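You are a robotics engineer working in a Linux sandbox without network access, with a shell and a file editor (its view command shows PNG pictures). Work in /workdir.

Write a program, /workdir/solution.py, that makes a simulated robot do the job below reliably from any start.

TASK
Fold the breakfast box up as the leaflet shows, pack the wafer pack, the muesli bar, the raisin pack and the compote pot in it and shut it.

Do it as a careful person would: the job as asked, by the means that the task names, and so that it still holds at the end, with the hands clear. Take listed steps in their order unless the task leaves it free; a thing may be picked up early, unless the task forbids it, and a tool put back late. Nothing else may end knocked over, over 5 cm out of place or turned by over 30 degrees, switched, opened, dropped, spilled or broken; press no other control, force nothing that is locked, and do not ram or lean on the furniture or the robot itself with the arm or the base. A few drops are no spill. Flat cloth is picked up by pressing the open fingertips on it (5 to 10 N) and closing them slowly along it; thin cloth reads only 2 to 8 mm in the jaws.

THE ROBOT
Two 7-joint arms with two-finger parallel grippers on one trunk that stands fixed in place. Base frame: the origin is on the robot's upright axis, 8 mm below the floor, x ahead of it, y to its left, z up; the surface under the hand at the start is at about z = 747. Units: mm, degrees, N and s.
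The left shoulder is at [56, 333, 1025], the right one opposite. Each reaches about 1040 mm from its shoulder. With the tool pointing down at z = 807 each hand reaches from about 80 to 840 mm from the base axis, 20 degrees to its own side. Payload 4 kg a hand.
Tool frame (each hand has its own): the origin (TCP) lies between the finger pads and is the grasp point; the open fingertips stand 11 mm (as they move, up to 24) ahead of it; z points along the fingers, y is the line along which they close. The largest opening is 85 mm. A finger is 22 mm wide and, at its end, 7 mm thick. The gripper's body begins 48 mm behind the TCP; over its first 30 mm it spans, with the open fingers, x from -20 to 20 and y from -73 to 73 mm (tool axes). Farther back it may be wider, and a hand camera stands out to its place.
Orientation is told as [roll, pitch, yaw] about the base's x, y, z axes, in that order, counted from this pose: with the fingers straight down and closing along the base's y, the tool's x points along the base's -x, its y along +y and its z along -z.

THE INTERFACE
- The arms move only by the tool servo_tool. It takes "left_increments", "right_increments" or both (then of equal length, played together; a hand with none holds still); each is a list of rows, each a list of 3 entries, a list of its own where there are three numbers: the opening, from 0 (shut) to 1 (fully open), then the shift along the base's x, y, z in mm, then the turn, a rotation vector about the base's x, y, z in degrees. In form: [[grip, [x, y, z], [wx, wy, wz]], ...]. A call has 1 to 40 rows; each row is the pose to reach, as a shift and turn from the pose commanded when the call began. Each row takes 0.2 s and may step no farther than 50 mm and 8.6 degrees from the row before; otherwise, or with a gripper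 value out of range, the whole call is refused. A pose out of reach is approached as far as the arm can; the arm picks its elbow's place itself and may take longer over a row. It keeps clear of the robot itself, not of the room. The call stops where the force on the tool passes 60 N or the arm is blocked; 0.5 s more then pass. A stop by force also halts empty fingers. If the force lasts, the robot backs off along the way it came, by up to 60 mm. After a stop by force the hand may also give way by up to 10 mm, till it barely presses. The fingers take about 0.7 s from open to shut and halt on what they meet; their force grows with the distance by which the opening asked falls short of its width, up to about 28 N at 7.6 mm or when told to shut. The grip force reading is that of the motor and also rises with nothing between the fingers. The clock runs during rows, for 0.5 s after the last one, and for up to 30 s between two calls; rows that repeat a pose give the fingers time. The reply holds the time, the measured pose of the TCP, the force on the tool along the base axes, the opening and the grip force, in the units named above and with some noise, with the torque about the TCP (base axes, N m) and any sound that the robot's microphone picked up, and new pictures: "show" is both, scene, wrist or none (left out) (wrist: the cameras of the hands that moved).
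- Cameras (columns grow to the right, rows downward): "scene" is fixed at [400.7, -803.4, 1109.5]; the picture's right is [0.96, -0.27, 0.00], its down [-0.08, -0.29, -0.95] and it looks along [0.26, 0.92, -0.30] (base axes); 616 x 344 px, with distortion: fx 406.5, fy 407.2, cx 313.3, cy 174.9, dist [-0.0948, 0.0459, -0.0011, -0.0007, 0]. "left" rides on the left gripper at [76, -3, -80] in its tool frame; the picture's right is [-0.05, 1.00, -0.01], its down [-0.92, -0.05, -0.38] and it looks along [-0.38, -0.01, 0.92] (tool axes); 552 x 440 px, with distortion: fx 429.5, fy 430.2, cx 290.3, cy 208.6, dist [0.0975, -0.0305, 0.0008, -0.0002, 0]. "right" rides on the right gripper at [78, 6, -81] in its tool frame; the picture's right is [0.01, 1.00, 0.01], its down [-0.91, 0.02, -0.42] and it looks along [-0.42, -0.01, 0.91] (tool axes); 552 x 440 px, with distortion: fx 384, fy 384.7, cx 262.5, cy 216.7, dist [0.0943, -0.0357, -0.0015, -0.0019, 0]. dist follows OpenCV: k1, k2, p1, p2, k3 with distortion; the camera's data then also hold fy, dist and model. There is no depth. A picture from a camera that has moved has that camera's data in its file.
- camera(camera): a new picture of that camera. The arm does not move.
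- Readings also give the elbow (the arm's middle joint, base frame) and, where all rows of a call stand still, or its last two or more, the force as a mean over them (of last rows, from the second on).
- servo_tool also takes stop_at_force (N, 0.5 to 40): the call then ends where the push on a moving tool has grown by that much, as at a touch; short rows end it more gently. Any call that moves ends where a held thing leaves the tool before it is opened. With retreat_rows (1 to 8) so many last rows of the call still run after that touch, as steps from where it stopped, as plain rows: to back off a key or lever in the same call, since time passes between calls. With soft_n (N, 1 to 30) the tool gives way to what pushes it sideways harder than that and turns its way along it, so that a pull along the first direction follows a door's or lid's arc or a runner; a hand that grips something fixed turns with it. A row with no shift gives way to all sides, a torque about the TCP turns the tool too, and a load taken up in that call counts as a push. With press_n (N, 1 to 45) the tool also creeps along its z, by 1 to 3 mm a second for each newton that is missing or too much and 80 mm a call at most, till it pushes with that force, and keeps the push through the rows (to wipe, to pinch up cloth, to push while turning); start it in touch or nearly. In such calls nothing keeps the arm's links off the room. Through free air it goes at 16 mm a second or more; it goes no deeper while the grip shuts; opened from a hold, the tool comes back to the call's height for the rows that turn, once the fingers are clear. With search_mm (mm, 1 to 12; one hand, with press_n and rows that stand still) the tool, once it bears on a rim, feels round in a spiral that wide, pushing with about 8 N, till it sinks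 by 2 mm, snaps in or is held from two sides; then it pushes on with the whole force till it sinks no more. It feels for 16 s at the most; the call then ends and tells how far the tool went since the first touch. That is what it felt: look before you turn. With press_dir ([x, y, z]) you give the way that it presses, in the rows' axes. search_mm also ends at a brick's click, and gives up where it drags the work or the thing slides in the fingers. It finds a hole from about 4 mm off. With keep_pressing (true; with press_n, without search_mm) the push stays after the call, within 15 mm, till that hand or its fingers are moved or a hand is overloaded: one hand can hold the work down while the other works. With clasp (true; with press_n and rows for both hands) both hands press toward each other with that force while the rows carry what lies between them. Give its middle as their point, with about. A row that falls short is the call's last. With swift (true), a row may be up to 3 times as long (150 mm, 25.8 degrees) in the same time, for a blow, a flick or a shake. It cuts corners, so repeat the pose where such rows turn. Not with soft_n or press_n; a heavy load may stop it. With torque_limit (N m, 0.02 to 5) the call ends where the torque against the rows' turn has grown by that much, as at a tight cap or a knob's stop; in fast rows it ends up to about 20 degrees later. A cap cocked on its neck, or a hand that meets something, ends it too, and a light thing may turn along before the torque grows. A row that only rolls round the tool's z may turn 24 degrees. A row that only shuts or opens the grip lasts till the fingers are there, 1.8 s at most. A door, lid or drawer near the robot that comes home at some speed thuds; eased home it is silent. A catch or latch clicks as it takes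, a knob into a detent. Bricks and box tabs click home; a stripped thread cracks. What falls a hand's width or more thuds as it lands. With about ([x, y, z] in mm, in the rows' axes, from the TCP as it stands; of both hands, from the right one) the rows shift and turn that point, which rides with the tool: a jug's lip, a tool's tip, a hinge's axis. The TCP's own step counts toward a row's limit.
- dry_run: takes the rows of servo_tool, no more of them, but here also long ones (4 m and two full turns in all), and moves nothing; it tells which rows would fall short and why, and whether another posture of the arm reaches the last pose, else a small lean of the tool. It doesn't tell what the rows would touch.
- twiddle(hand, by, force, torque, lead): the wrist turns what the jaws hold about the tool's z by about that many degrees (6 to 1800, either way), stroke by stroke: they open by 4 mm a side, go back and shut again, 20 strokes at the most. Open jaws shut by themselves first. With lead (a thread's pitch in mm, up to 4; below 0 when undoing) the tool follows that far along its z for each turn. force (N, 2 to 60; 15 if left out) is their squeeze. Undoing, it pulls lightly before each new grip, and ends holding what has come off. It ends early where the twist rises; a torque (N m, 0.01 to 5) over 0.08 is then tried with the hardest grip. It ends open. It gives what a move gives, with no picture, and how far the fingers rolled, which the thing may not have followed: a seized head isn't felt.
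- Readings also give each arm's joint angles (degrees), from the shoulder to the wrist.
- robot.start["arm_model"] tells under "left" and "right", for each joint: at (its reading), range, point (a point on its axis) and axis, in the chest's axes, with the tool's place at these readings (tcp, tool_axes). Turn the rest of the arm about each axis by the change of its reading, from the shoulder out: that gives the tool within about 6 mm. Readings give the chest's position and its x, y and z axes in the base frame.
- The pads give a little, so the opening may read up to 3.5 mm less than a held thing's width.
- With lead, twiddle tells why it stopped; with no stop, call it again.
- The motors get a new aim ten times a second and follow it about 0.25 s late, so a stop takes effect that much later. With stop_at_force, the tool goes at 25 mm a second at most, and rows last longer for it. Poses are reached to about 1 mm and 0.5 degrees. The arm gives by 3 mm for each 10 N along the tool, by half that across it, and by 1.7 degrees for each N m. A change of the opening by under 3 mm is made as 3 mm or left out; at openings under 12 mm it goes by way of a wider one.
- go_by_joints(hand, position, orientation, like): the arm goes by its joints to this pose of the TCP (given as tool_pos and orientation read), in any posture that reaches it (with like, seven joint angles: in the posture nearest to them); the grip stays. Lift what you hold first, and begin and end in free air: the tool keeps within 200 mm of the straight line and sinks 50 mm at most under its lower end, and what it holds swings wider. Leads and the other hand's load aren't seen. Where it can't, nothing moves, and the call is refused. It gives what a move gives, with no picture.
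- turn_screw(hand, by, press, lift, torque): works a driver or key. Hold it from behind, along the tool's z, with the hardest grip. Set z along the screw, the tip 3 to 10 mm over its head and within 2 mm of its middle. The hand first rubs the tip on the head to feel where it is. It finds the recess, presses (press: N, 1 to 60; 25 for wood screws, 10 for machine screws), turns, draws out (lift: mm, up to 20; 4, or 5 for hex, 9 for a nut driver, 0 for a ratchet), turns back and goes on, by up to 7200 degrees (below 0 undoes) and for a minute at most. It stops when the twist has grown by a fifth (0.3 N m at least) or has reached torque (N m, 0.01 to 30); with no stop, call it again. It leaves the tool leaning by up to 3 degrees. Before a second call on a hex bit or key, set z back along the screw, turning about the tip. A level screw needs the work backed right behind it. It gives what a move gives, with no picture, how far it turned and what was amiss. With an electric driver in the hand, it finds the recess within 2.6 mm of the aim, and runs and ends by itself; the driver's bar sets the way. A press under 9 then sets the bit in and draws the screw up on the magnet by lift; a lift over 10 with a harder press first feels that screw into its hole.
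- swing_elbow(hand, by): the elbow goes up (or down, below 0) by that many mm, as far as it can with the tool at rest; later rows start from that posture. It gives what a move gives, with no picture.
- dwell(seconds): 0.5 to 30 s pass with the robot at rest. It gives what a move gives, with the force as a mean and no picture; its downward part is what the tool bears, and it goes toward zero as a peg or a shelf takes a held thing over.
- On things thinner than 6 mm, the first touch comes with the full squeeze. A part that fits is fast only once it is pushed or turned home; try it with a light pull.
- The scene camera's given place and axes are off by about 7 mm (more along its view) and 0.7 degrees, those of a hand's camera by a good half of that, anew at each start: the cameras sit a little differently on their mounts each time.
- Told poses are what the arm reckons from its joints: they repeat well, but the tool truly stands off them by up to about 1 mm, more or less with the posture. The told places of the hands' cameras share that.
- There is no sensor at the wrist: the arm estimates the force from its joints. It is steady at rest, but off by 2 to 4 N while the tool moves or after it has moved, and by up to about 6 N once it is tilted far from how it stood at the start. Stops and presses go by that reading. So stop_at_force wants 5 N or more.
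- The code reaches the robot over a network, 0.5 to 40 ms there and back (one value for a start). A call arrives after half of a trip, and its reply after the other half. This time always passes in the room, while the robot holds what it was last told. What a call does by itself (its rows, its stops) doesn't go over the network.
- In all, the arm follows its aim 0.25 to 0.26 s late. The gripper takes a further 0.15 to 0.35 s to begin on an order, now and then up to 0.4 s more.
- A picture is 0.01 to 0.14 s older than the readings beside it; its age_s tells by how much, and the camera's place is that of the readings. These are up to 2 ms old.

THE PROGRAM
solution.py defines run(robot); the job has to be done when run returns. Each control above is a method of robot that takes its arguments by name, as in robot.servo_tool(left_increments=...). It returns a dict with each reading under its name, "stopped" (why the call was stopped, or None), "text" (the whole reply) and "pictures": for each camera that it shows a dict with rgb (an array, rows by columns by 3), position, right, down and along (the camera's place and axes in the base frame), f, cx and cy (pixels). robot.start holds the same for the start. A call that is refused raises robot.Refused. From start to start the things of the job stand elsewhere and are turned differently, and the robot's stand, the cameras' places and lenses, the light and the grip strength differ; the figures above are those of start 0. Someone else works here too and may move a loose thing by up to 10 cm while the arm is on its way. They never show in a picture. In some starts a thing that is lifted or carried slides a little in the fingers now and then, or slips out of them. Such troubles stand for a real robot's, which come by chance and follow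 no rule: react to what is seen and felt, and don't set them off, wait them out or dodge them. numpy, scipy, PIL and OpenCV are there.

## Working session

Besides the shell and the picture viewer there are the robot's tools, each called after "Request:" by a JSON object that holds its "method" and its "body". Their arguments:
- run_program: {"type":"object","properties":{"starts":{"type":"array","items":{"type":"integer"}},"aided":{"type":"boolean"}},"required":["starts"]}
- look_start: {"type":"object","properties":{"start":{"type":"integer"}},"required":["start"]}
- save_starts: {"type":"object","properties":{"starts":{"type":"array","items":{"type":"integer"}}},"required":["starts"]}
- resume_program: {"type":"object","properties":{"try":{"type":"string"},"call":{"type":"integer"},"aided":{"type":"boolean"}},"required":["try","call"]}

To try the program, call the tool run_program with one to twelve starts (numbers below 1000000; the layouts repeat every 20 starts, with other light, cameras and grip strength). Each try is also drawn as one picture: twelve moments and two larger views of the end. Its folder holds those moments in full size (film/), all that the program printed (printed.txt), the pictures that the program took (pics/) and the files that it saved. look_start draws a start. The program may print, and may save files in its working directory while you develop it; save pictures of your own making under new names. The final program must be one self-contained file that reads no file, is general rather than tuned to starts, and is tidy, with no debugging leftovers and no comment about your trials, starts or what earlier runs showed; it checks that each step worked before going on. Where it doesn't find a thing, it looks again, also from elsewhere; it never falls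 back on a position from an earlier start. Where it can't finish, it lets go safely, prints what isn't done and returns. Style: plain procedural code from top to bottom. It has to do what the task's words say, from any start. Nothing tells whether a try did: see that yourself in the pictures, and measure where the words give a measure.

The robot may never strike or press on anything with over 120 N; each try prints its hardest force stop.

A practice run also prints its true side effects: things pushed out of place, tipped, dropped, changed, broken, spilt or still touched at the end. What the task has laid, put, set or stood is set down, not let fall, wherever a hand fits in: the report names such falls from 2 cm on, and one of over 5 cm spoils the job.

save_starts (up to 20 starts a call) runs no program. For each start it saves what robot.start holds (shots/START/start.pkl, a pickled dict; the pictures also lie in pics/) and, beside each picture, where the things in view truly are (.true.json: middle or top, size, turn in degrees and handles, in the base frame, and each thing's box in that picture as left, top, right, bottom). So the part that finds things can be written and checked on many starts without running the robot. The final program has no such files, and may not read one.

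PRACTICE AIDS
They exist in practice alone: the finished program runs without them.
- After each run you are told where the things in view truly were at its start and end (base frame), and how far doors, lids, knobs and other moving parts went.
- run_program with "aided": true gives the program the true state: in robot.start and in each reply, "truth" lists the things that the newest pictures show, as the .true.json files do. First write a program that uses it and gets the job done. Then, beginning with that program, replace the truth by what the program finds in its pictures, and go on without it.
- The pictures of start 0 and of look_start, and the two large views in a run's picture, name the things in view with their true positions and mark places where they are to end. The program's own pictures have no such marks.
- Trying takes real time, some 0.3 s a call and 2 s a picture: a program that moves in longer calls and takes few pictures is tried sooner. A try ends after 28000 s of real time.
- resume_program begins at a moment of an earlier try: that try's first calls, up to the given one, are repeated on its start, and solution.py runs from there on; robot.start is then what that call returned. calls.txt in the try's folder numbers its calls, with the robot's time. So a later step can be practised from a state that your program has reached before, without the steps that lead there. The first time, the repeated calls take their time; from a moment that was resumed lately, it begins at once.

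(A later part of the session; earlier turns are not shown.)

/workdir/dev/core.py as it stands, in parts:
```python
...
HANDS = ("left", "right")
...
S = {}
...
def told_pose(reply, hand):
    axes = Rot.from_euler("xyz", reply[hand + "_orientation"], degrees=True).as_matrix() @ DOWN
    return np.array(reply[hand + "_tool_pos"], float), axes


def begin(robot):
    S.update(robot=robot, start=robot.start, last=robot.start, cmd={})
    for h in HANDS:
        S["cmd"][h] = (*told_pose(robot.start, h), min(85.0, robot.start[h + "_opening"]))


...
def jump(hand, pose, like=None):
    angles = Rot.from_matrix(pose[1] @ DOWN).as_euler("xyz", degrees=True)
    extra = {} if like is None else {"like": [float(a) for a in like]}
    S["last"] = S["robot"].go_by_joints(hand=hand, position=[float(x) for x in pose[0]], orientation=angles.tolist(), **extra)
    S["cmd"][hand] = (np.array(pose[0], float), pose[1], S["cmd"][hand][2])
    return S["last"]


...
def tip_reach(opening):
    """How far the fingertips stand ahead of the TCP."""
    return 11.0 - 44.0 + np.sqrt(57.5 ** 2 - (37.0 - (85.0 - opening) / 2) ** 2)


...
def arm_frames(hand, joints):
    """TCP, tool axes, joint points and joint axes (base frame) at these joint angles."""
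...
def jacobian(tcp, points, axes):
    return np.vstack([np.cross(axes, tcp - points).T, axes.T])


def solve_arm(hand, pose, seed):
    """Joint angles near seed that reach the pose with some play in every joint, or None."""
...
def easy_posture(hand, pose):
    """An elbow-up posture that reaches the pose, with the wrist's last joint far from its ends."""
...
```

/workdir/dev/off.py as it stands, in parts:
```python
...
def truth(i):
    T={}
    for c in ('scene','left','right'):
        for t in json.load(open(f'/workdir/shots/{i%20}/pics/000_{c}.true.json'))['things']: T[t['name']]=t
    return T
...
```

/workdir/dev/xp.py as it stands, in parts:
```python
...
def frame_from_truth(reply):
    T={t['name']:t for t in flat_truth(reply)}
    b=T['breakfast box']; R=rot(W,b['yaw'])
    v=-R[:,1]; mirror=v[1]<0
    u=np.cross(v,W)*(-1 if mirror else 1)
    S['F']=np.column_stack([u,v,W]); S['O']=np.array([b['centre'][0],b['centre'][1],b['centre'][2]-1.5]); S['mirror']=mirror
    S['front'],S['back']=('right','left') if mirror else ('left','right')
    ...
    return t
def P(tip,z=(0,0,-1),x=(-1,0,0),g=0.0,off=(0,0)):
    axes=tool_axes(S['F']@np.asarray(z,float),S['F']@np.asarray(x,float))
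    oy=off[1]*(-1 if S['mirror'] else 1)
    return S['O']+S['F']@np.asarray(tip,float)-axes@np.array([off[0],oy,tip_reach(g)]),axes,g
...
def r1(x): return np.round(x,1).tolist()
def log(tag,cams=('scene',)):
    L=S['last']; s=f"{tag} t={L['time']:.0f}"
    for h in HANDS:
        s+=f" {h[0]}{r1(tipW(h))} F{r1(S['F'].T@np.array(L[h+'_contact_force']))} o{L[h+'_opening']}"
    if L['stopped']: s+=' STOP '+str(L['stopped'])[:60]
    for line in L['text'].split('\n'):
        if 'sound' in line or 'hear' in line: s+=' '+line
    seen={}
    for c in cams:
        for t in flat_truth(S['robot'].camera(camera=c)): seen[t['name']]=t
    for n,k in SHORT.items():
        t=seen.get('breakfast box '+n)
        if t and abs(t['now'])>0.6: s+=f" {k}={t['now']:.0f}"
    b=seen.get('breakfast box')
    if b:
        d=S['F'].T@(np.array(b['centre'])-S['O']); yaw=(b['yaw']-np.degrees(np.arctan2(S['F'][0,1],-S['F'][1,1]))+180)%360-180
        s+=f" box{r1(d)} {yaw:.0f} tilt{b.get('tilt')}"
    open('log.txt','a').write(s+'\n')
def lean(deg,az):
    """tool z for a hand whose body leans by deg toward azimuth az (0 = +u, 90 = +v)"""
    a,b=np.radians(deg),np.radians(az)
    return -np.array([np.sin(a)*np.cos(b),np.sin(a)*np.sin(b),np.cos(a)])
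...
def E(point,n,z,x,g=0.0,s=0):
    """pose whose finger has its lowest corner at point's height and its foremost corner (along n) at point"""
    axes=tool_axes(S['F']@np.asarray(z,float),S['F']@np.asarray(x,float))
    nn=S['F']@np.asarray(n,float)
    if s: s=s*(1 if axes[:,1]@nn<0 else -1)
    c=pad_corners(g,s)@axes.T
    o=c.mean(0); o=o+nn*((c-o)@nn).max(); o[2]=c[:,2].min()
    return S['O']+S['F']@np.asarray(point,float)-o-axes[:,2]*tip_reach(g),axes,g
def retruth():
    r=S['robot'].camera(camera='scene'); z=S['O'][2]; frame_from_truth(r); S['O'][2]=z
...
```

View /workdir/start0/pics/000_scene.png

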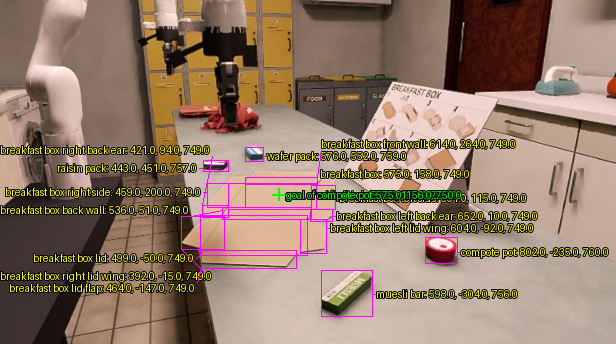

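```bash
cd /workdir && cat dev/off.py dev/sh.py && ls tmp | head -50 && ls shots/3 shots/3/pics && python3 -c "
import json
t=json.load(open('shots/3/pics/000_scene.true.json'))
print(json.dumps(t)[:3500])"
```

```text
import json,glob,pickle,sys,numpy as np,cv2
sys.path.insert(0,'/workdir/dev')
def loadpic(p):
    d=json.load(open(p[:-4]+'.json')); d={k:(np.array(v,float) if isinstance(v,list) else v) for k,v in d.items()}
    d['rgb']=cv2.imread(p)[:,:,::-1].copy(); return d
def truth(i):
    T={}
    for c in ('scene','left','right'):
        for t in json.load(open(f'/workdir/shots/{i%20}/pics/000_{c}.true.json'))['things']: T[t['name']]=t
    return T
def lastrun(): return sorted(glob.glob('/workdir/runs/*'),key=lambda s:(int(s.split('/')[-1].split('_')[0])))[-1]
def sheet(ims,out,cols=3,w=600):
    ims=[cv2.resize(i,(w,int(w*i.shape[0]/i.shape[1])),interpolation=cv2.INTER_CUBIC if w>i.shape[1] else cv2.INTER_AREA) for i in ims]
    rows=[]
    for k in range(0,len(ims),cols):
        r=ims[k:k+cols]; h=max(i.shape[0] for i in r)
        r=[np.pad(i,((0,h-i.shape[0]),(0,0),(0,0))) for i in r]+[np.zeros((h,w,3),np.uint8)]*(cols-len(r))
        rows.append(np.hstack(r))
    cv2.imwrite(out,np.vstack(rows))
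import sys,argparse
from off import *
a=argparse.ArgumentParser(); a.add_argument('-r'); a.add_argument('-c',type=int,default=3); a.add_argument('-w',type=int,default=552); a.add_argument('-s',default='3:'); a.add_argument('-k',default=''); a.add_argument('-f',action='store_true'); a.add_argument('-crop')
a=a.parse_args()
r=glob.glob(f'/workdir/runs/{a.r}*')[0] if a.r else lastrun()
f=sorted(glob.glob(r+('/film/*.png' if a.f else f'/pics/*{a.k}.png')))
f=eval(f'f[{a.s}]') if ':' in a.s else [f[int(i)] for i in a.s.split(',')]
ims=[]
for n in f:
    im=cv2.imread(n)
    if a.crop and 'scene' in n:
        x0,y0,x1,y1=map(int,a.crop.split(',')); im=cv2.resize(im[y0:y1,x0:x1],(a.w,int(a.w*(y1-y0)/(x1-x0))),interpolation=cv2.INTER_CUBIC)
    cv2.putText(im,n.split('/')[-1][:-4],(4,16),0,0.55,(0,255,255),1); ims.append(im)
sheet(ims,'/workdir/tmp/a.png',a.c,a.w); print(r,len(f))
a.png
b.png
g.py
k.py
m0.png
m1.png
ortho.py
parts.py
tab.py
top.py
shots/3:
pics
start.pkl

shots/3/pics:
000_left.json
000_left.png
000_left.true.json
000_right.json
000_right.png
000_right.true.json
000_scene.json
000_scene.png
000_scene.true.json
{"time_s": 0.0, "things": [{"name": "breakfast box", "centre": [610.0, 12.0, 738.0], "size": [193.0, 173.0, 3.0], "yaw": 175.0, "tilt": 0, "foot_top_z": [736.0, 739.0], "box": [215, 175, 322, 216]}, {"name": "wafer pack", "centre": [527.0, 334.0, 747.0], "size": [99.0, 45.0, 21.0], "yaw": 56.0, "tilt": 0, "foot_top_z": [736.0, 758.0], "box": [162, 157, 184, 175]}, {"name": "breakfast box inside", "top": [610.0, 10.0, 739.0], "size": [166.0, 136.0], "yaw": 175.0}, {"name": "muesli bar", "centre": [707.0, 378.0, 746.0], "size": [103.0, 31.0, 19.0], "yaw": -127.0, "tilt": 0, "foot_top_z": [736.0, 756.0], "box": [214, 143, 226, 158]}, {"name": "raisin pack",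 "centre": [609.0, -487.0, 746.0], "size": [65.0, 44.0, 19.0], "yaw": 120.0, "tilt": 0, "foot_top_z": [736.0, 755.0], "box": [437, 257, 481, 288]}, {"name": "compote pot", "centre": [736.0, -391.0, 749.0], "size": [56.0, 56.0, 26.0], "yaw": 65.0, "tilt": 0, "foot_top_z": [736.0, 762.0], "box": [433, 214, 463, 239]}, {"name": "breakfast box right front ear", "centre": [498.0, 135.0, 738.0], "handles": [[504.0, 157.0, 738.0]], "moves": "turns", "axis": [1.0, -0.09, 0.0], "pivot": [495.0, 106.0, 738.0], "now": -0.0, "shut_open": [90.0, 0.0], "box": [189, 184, 214, 196]}, {"name": "breakfast box inner wall", "centre": [626.0, 183.0, 738.0], "handles": [[628.0, 201.0, 738.0]], "moves": "turns", "axis": [1.0, -0.09, 0.0], "pivot": [624.0, 157.0, 738.0], "now": -0.0, "shut_open": [90.0, 0.0], "box": [198, 165, 267, 185]}, {"name": "breakfast box wall top", "centre": [623.0, 154.0, 738.0], "moves": "turns", "axis": [1.0, -0.09, 0.0], "pivot": [623.0, 151.0, 738.0], "now": -0.0, "shut_open": [90.0, 0.0], "box": [206, 169, 268, 185]}, {"name": "breakfast box front wall", "centre": [621.0, 124.0, 738.0], "moves": "turns", "axis": [1.0, -0.09, 0.0], "pivot": [618.0, 98.0, 738.0], "now": -0.0, "shut_open": [90.0, 0.0], "box": [205, 169, 281, 192]}, {"name": "breakfast box right lid wing", "centre": [477.0, -201.0, 738.0], "handles": [[459.0, -212.0, 738.0]], "moves": "turns", "axis": [0.09, 1.0, 0.0], "pivot": [497.0, -200.0, 738.0], "now": 0.0, "shut_open": [90.0, 0.0], "box": [262, 224, 314, 259]}, {"name": "breakfast box lid", "centre": [589.0, -209.0, 738.0], "moves": "turns", "axis": [-1.0, 0.09, 0.0], "pivot": [597.0, -127.0, 738.0], "now": 0.0, "shut_open": [90.0, 0.0], "box": [266, 202, 390, 257]}, {"name": "breakfast box right back ear", "centre": [477.0, -89.0, 738.0], "handles":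 [[479.0, -112.0, 738.0]], "moves": "turns", "axis": [-1.0, 0.09, 0.0], "pivot": [479.0, -60.0, 738.0], "now": 0.0, "shut_open": [90.0, 0.0], "box": [230, 215, 265, 231]}, {"name": "breakfast box right side", "centre": [487.0, 23.0, 738.0], "moves": "turns", "axis": [0.09, 1.0, 0.0], "pivot": [514.0, 21.0, 738.0], "now": 0.0, "shut_open": [90.0, 0.0], "box": [195, 192, 250, 222]}, {"name": "breakfast box back wall", "centre": [599.0, -101.0, 738.0], "moves": "turns", "axis": [-1.0, 0.09, 0.0], "pivot": [602.0, -75.0, 738.0], "now": -0.0, "shut_open": [90.0, 0.0], "box": [251, 194, 338, 225]}, {"name": "breakfast box lid flap", "centre": [579.0, -312.0, 738.0], "handles": [[578.0, -326.0, 738.0]], "moves": "turns", "axis": [-1.0, 0.09, 0.0], "pivot": [581.0, -290.0, 738.0], "now": 0.0, "shut_open": [90.0, 0.0], "box": [320, 227, 401, 264]}]}
```

```bash
cd /workdir && python3 -c "
import sys; sys.path.insert(0,'dev')
from off import *
import pickle
for i in range(20):
    T=truth(i); b=T['breakfast box']; c=np.array(b['centre']); a=np.radians(b['yaw']); R=np.array([[np.cos(a),-np.sin(a)],[np.sin(a),np.cos(a)]])
    s=pickle.load(open(f'shots/{i}/start.pkl','rb'))
    print(i,c[:2],b['yaw'],' '.join(f\"{n[:3]}{np.round(R.T@(np.array(T[n]['centre'])-c)[:2]).astype(int).tolist()}\" for n in ('wafer pack','muesli bar','raisin pack','compote pot') if n in T), np.round(s['pictures']['scene']['position']).astype(int).tolist(), [n for n in T if not n.startswith('breakfast') and n not in ('wafer pack','muesli bar','raisin pack','compote pot')])
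"; nproc; free -g
```

```text
0 [575. 158.] 160.0 waf[134, -371] mue[-180, 426] rai[224, -230] com[-348, 292] [401, -803, 1110] []
1 [554.  64.] 177.0 waf[126, -368] mue[95, -241] rai[105, 368] com[-18, 426] [151, -770, 1200] []
2 [620. -56.] 1.0 waf[-153, 416] mue[35, 434] rai[-161, -218] com[180, -227] [534, -852, 1046] []
3 [610.  12.] 175.0 waf[111, -314] mue[-65, -373] rai[-42, 497] com[-161, 390] [17, -768, 1132] []
4 [564. 110.] -173.0 waf[-246, -184] mue[28, -320] rai[-138, 380] com[137, 373] [69, 884, 1194] []
5 [601.  32.] 159.0 waf[124, -263] mue[12, -428] rai[-241, 362] com[-214, 162] [216, -803, 1121] []
6 [523. -23.] -166.0 waf[-53, -366] mue[-271, -285] rai[-126, 437] com[88, 406] [166, -873, 1121] []
7 [570. 115.] 145.0 waf[73, -349] mue[233, -259] rai[-241, 423] com[-211, 344] [-31, -1094, 1173] []
8 [460. 101.] 166.0 waf[63, -284] mue[-199, 459] rai[-105, -226] com[-44, 557] [4, -826, 1294] []
9 [581. -32.] 171.0 waf[-6, 397] mue[239, -200] rai[-1, -480] com[206, 102] [109, -904, 1049] []
10 [465. -18.] 180.0 waf[113, -339] mue[-173, -280] rai[183, 196] com[2, 458] [75, -934, 1075] []
11 [405.  -5.] 174.0 waf[83, -457] mue[-110, -385] rai[-76, 472] com[-155, 402] [264, 945, 1114] []
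12 [499.  10.] 148.0 waf[167, -158] mue[-230, 414] rai[-67, -310] com[-92, 477] [-98, -854, 1147] []
13 [585. -26.] -151.0 waf[-88, -334] mue[-306, -316] rai[-96, 546] com[186, 217] [14, 750, 1308] []
14 [625.  19.] 6.0 waf[-73, 413] mue[207, 409] rai[10, -435] com[-192, -30] [196, 858, 1292] []
15 [673. 116.] 130.0 waf[261, -64] mue[172, -135] rai[-474, 305] com[-200, 408] [278, 872, 1088] []
16 [ 491. -156.] 28.0 waf[203, 319] mue[143, 369] rai[-125, -248] com[-230, -120] [167, -863, 1274] []
17 [605. -75.] 171.0 waf[-75, -311] mue[72, -372] rai[30, 426] com[-135, 343] [221, -886, 1194] []
18 [518.   2.] -156.0 waf[-137, -315] mue[-261, -197] rai[112, 379] com[188, 356] [280, 854, 1123] []
19 [547.  88.] 154.0 waf[61, -284] mue[173, -292] rai[-221, 528] com[-237, 244] [100, 864, 1062] []
2
               total        used        free      shared  buff/cache   available
Mem:               3           0           3           0           0           3
Swap:              0           0           0
```

```bash
cd /workdir && python3 - <<'E'
import re
s=open('dev/xp.py').read()
s=s.replace("def P(tip,z=(0,0,-1),x=(-1,0,0)","def P(tip,z=(0,0,-1),x=(1,0,0)")
s+='''
_move=move
def move(*a,**k):
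    r=_move(*a,**k)
    import pickle
    with open('data.pkl','ab') as f:
        pickle.dump({'cmd':dict(S['cmd']),'k':k,'hands':list(a[0]),**{n:v for n,v in r.items() if n not in ('pictures','truth')}},f)
    return r
def go(hand,pose):
    return jump(hand,pose,easy_posture(hand,pose))
'''
open('dev/xp.py','w').write(s)
E
cat > dev/e2.py <<'E'
def hold_base(h,t,depth=20):
    z=lean(25,90*t)
    move({h:[P([0,45*t,110],z),P([0,45*t,12],z)]})
    move({h:P([-4,45*t,-depth],z)},step=8,hold=1)
def unhold(h,t):
    z=lean(25,90*t)
    move({h:[P([0,45*t,12],z),P([0,60*t,120],z)]},step=20)
def setup():
    frame_from_truth(S['robot'].start)
    Fh,Bh=S['front'],S['back']
    go(Bh,P([0,-220,200],lean(10,-90))); go(Fh,P([0,200,200],lean(25,90)))
    move({h:(*S['cmd'][h][:2],0.0) for h in HANDS})
    hold_base(Fh,1); log('held')
def side(s):
    Bh=S['back']
    Q=lambda u,w:E([s*u,-35,w],-s*U,lean(0,0),U)
    move({Bh:[Q(160,90),Q(160,8)]})
    move({Bh:[Q(157,0),Q(143,0)]},step=4,hold=1); log('press',())
    move({Bh:[Q(142,6),Q(140.5,14),Q(139,19)]},step=3); log('lift')
    move({Bh:[Q(158,17),Q(158,0)]},step=10); log('rest')
    move({Bh:Q(144,0)},step=4)
    move({Bh:[Q(96.5+47.5*np.cos(a),53*np.sin(a)-3) for a in np.radians([10,17,24,31,38,45])]},step=4); log('arc')
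    move({Bh:Q(65,34.5)},step=8); S['robot'].dwell(seconds=5); log('over')
    move({Bh:[Q(80,50),Q(110,62),Q(110,90)]},step=20); log('rel')
def sides():
    side(-1); side(1); retruth()
def ear(h,s,t,sigma=77,top=155):
    sg=np.radians(sigma); a=np.array([s*np.cos(sg),0,np.sin(sg)]); e0=t*V; n0=np.array([-s*np.sin(sg),0,np.cos(sg)])
    hinge=np.array([s*96.5,t*83.2,1.5])+a*30
    z=lean(8,90*t)
    def at(e,r=40,gap=0):
        e=np.radians(e); d=e0*np.cos(e)+n0*np.sin(e); m=-e0*np.sin(e)+n0*np.cos(e)
        return P(hinge+r*d-m*(1.5+gap+11*abs(m[0])+10*abs(m[1])),z)
    p=at(0,gap=15)
    move({h:[(p[0]+[0,0,60],*p[1:]),p]})
    move({h:[at(e) for e in list(range(0,top,12))+[top]]},step=12); S['robot'].dwell(seconds=3); log('ear',(h,'scene'))
    p=at(110,gap=8)
    move({h:[at(135),p,(p[0]+[0,0,65],*p[1:])]},step=20); log('rel',(h,'scene'))
def ears():
    Fh,Bh=S['front'],S['back']
    ear(Bh,1,-1); ear(Bh,-1,-1)
    unhold(Fh,1); move({Fh:P([0,140,130],lean(10,90))}); retruth(); hold_base(Bh,-1,14)
    ear(Fh,-1,1); ear(Fh,1,1); retruth()
STAGES=[setup,sides,ears]
E
./B e2
```

```text
(no output)
```

Request:
{"method": "run_program", "body": {"starts": [11], "aided": true}}

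```text
start 11: the program ran to its end; ended at 124 s after 76 calls; force stops 0; side effects: bb box is still touched; picture: runs/015_start11/film.png
truly, at the start (base frame, mm): breakfast box middle [405.0, -5.0, 742.0], turned 174.0 degrees; wafer pack middle [370.0, 458.0, 752.0], turned -25.0 degrees; breakfast box inside top [405.0, -6.0, 743.0], turned 174.0 degrees; muesli bar middle [555.0, 366.0, 750.0], turned 61.0 degrees; raisin pack middle [431.0, -482.0, 750.0], turned 74.0 degrees; compote pot middle [517.0, -421.0, 753.0], turned 38.0 degrees; breakfast box left lid wing middle [494.0, -239.0, 742.0], turned to 0.0 degrees (shut 90.0, open 0.0); breakfast box left back ear middle [516.0, -129.0, 742.0], turned to 0.0 degrees (shut 90.0, open 0.0); breakfast box inner wall middle [422.0, 167.0, 742.0], turned to -0.0 degrees (shut 90.0, open 0.0); breakfast box wall top middle [419.0, 138.0, 742.0], turned to -0.0 degrees (shut 90.0, open 0.0); breakfast box left front ear middle [539.0, 95.0, 742.0], turned to -0.0 degrees (shut 90.0, open 0.0); breakfast box front wall middle [416.0, 108.0, 742.0], turned to -0.0 degrees (shut 90.0, open 0.0); breakfast box lid middle [383.0, -225.0, 742.0], turned to 0.0 degrees (shut 90.0, open 0.0); breakfast box back wall middle [394.0, -117.0, 742.0], turned to -0.0 degrees (shut 90.0, open 0.0); breakfast box left side middle [527.0, -17.0, 742.0], turned to 0.0 degrees (shut 90.0, open 0.0); breakfast box lid flap middle [372.0, -328.0, 742.0], turned to 0.0 degrees (shut 90.0, open 0.0)
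truly, at the end (base frame, mm): breakfast box middle [406.0, -5.0, 742.0], turned 175.0 degrees; wafer pack middle [370.0, 458.0, 752.0], turned -25.0 degrees; breakfast box inside top [406.0, -6.0, 743.0], turned 175.0 degrees; muesli bar middle [555.0, 366.0, 750.0], turned 61.0 degrees; compote pot middle [517.0, -421.0, 753.0], turned 38.0 degrees; breakfast box back wall middle [396.0, -117.0, 742.0], turned to 0.0 degrees (shut 90.0, open 0.0); breakfast box right side middle [284.0, 7.0, 742.0], turned to 0.1 degrees (shut 90.0, open 0.0); breakfast box right back ear middle [273.0, -105.0, 742.0], turned to 0.0 degrees (shut 90.0, open 0.0); breakfast box left side middle [529.0, -16.0, 742.0], turned to 0.0 degrees (shut 90.0, open 0.0); breakfast box left back ear middle [518.0, -128.0, 742.0], turned to 0.0 degrees (shut 90.0, open 0.0); breakfast box front wall middle [417.0, 108.0, 742.0], turned to 0.0 degrees (shut 90.0, open 0.0); breakfast box left front ear middle [539.0, 96.0, 742.0], turned to 0.0 degrees (shut 90.0, open 0.0); breakfast box wall top middle [420.0, 138.0, 742.0], turned to -0.0 degrees (shut 90.0, open 0.0); breakfast box inner wall middle [422.0, 167.0, 742.0], turned to -0.0 degrees (shut 90.0, open 0.0); breakfast box lid middle [386.0, -225.0, 742.0], turned to -0.0 degrees (shut 90.0, open 0.0); breakfast box right lid wing middle [273.0, -218.0, 742.0], turned to 0.0 degrees (shut 90.0, open 0.0)
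truly, parts that move: breakfast box left lid wing turns from 90 (shut) to 0 (open) degrees: 0 at the start, 0 to 0 on the way, 0 at the end; breakfast box left back ear turns from 90 (shut) to 0 (open) degrees: 0 at the start, 0 to 0 on the way, 0 at the end; breakfast box inner wall turns from 90 (shut) to 0 (open) degrees: -0 at the start, -0 to -0 on the way, -0 at the end; breakfast box wall top turns from 90 (shut) to 0 (open) degrees: -0 at the start, -0 to -0 on the way, -0 at the end; breakfast box left front ear turns from 90 (shut) to 0 (open) degrees: -0 at the start, -0 to -0 on the way, 0 at the end; breakfast box front wall turns from 90 (shut) to 0 (open) degrees: -0 at the start, -0 to -0 on the way, 0 at the end; breakfast box lid turns from 90 (shut) to 0 (open) degrees: 0 at the start, 0 to 0 on the way, -0 at the end; breakfast box back wall turns from 90 (shut) to 0 (open) degrees: -0 at the start, -0 to -0 on the way, 0 at the end
```

```bash
cd /workdir && ./L
```

```text
held t=22 l[-1.3, 45.6, 2.4] F[-3.6, 7.4, 49.4] o0.0 r[-0.4, -220.3, 200.4] F[0.6, -0.2, 0.0] o0.0 box[0.0, 0.0, 1.5] 0 tilt0
== setup call 7 t=22.7
press t=29 l[-1.0, 45.4, 2.4] F[-3.0, 7.1, 49.1] o0.0 r[-159.9, -34.8, 0.1] F[-10.1, 0.3, 1.5] o0.0
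lift t=31 l[-0.2, 44.9, 2.3] F[-2.3, 6.3, 48.9] o0.0 r[-150.1, -34.7, 19.2] F[0.2, -0.2, -0.3] o0.0 box[1.0, 0.1, 1.5] 1 tilt0
rest t=32 l[-0.1, 44.9, 2.3] F[-2.5, 6.6, 49.4] o0.0 r[-168.8, -35.0, -0.2] F[0.4, 0.2, 0.0] o0.0 box[1.0, 0.1, 1.5] 1 tilt0
arc t=36 l[0.0, 44.7, 2.3] F[-1.9, 5.9, 48.9] o0.0 r[-140.5, -35.1, 34.8] F[-0.5, 0.4, -0.4] o0.0 box[1.0, 0.1, 1.5] 1 tilt0
over t=39 l[-0.0, 44.7, 2.3] F[-1.8, 5.5, 48.4] o0.0 r[-75.4, -35.0, 34.3] F[1.4, -1.1, -0.4] o0.0 box[1.1, -0.9, 1.5] 1 tilt0
rel t=46 l[0.1, 44.5, 2.3] F[-1.8, 5.4, 48.6] o0.0 r[-120.9, -34.5, 90.6] F[1.7, -0.2, -1.0] o0.0 box[1.1, -0.9, 1.5] 1 tilt0
press t=52 l[0.1, 44.4, 2.3] F[-1.9, 5.3, 48.8] o0.0 r[162.2, -35.4, 2.8] F[11.0, 0.6, -0.4] o0.0
lift t=54 l[-0.1, 44.3, 2.5] F[-1.6, 4.9, 48.6] o0.0 r[150.7, -34.7, 19.2] F[0.4, 0.7, 0.3] o0.0 box[1.1, -0.9, 1.5] 0 tilt0
rest t=55 l[-0.1, 44.3, 2.5] F[-1.6, 5.0, 48.7] o0.0 r[169.6, -34.8, -0.0] F[0.4, -0.8, 0.7] o0.0 box[1.1, -0.9, 1.5] 0 tilt0
arc t=59 l[-0.1, 44.3, 2.5] F[-1.7, 4.8, 48.3] o0.0 r[141.6, -35.0, 35.1] F[0.4, -1.0, -0.7] o0.0 box[1.1, -0.9, 1.5] 0 tilt0
over t=62 l[-0.1, 44.3, 2.5] F[-1.7, 4.8, 48.5] o0.0 r[76.3, -34.3, 34.7] F[0.0, 0.0, 0.0] o0.0 box[1.1, -0.9, 1.5] 0 tilt0
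rel t=69 l[0.0, 44.2, 2.5] F[-1.6, 4.7, 48.3] o0.0 r[121.3, -35.2, 90.2] F[0.0, 0.5, -0.2] o0.0 box[1.1, -0.9, 1.5] 0 tilt0
== sides call 37 t=69.9
ear t=75 l[-1.0, 45.0, 2.5] F[-1.4, 4.3, 48.4] o0.0 r[73.1, -53.3, 37.7] F[-0.2, 0.1, 0.6] o0.0 box[0.0, 0.0, 1.5] 0 tilt0
rel t=81 l[-0.9, 44.9, 2.5] F[-1.5, 4.4, 48.5] o0.0 r[58.9, -90.3, 106.2] F[-0.1, 0.2, -1.0] o0.0 box[0.0, 0.0, 1.5] 0 tilt0
ear t=87 l[-0.9, 44.8, 2.5] F[-1.1, 3.9, 48.0] o0.0 r[-73.0, -53.1, 37.5] F[0.5, 0.3, -0.6] o0.0 box[0.0, 0.0, 1.5] 0 tilt0
rel t=92 l[-0.9, 44.8, 2.5] F[-1.2, 3.9, 48.0] o0.0 r[-58.3, -90.4, 106.1] F[0.6, 0.3, -0.6] o0.0 box[0.0, 0.0, 1.5] 0 tilt0
ear t=105 l[-73.4, 54.0, 37.7] F[3.5, -1.5, -0.2] o0.0 r[-0.3, -44.7, 2.5] F[-1.4, -6.3, 36.8] o0.0 box[-0.1, 1.0, 1.5] 1 tilt0
rel t=112 l[-59.1, 91.0, 105.3] F[0.9, -0.4, 0.2] o0.0 r[-0.2, -44.4, 2.5] F[-1.1, -5.9, 36.5] o0.0 box[-0.1, 1.0, 1.5] 1 tilt0
ear t=117 l[73.2, 53.4, 36.7] F[0.3, -0.8, 0.4] o0.0 r[-0.1, -44.3, 2.5] F[-1.1, -5.5, 36.5] o0.0 box[-0.1, 1.0, 1.5] 1 tilt0
rel t=123 l[58.9, 90.2, 105.7] F[0.9, -0.9, 0.1] o0.0 r[0.0, -44.2, 2.5] F[-0.9, -5.4, 36.5] o0.0 box[-0.1, 1.0, 1.5] 1 tilt0
== ears call 76 t=123.9
```

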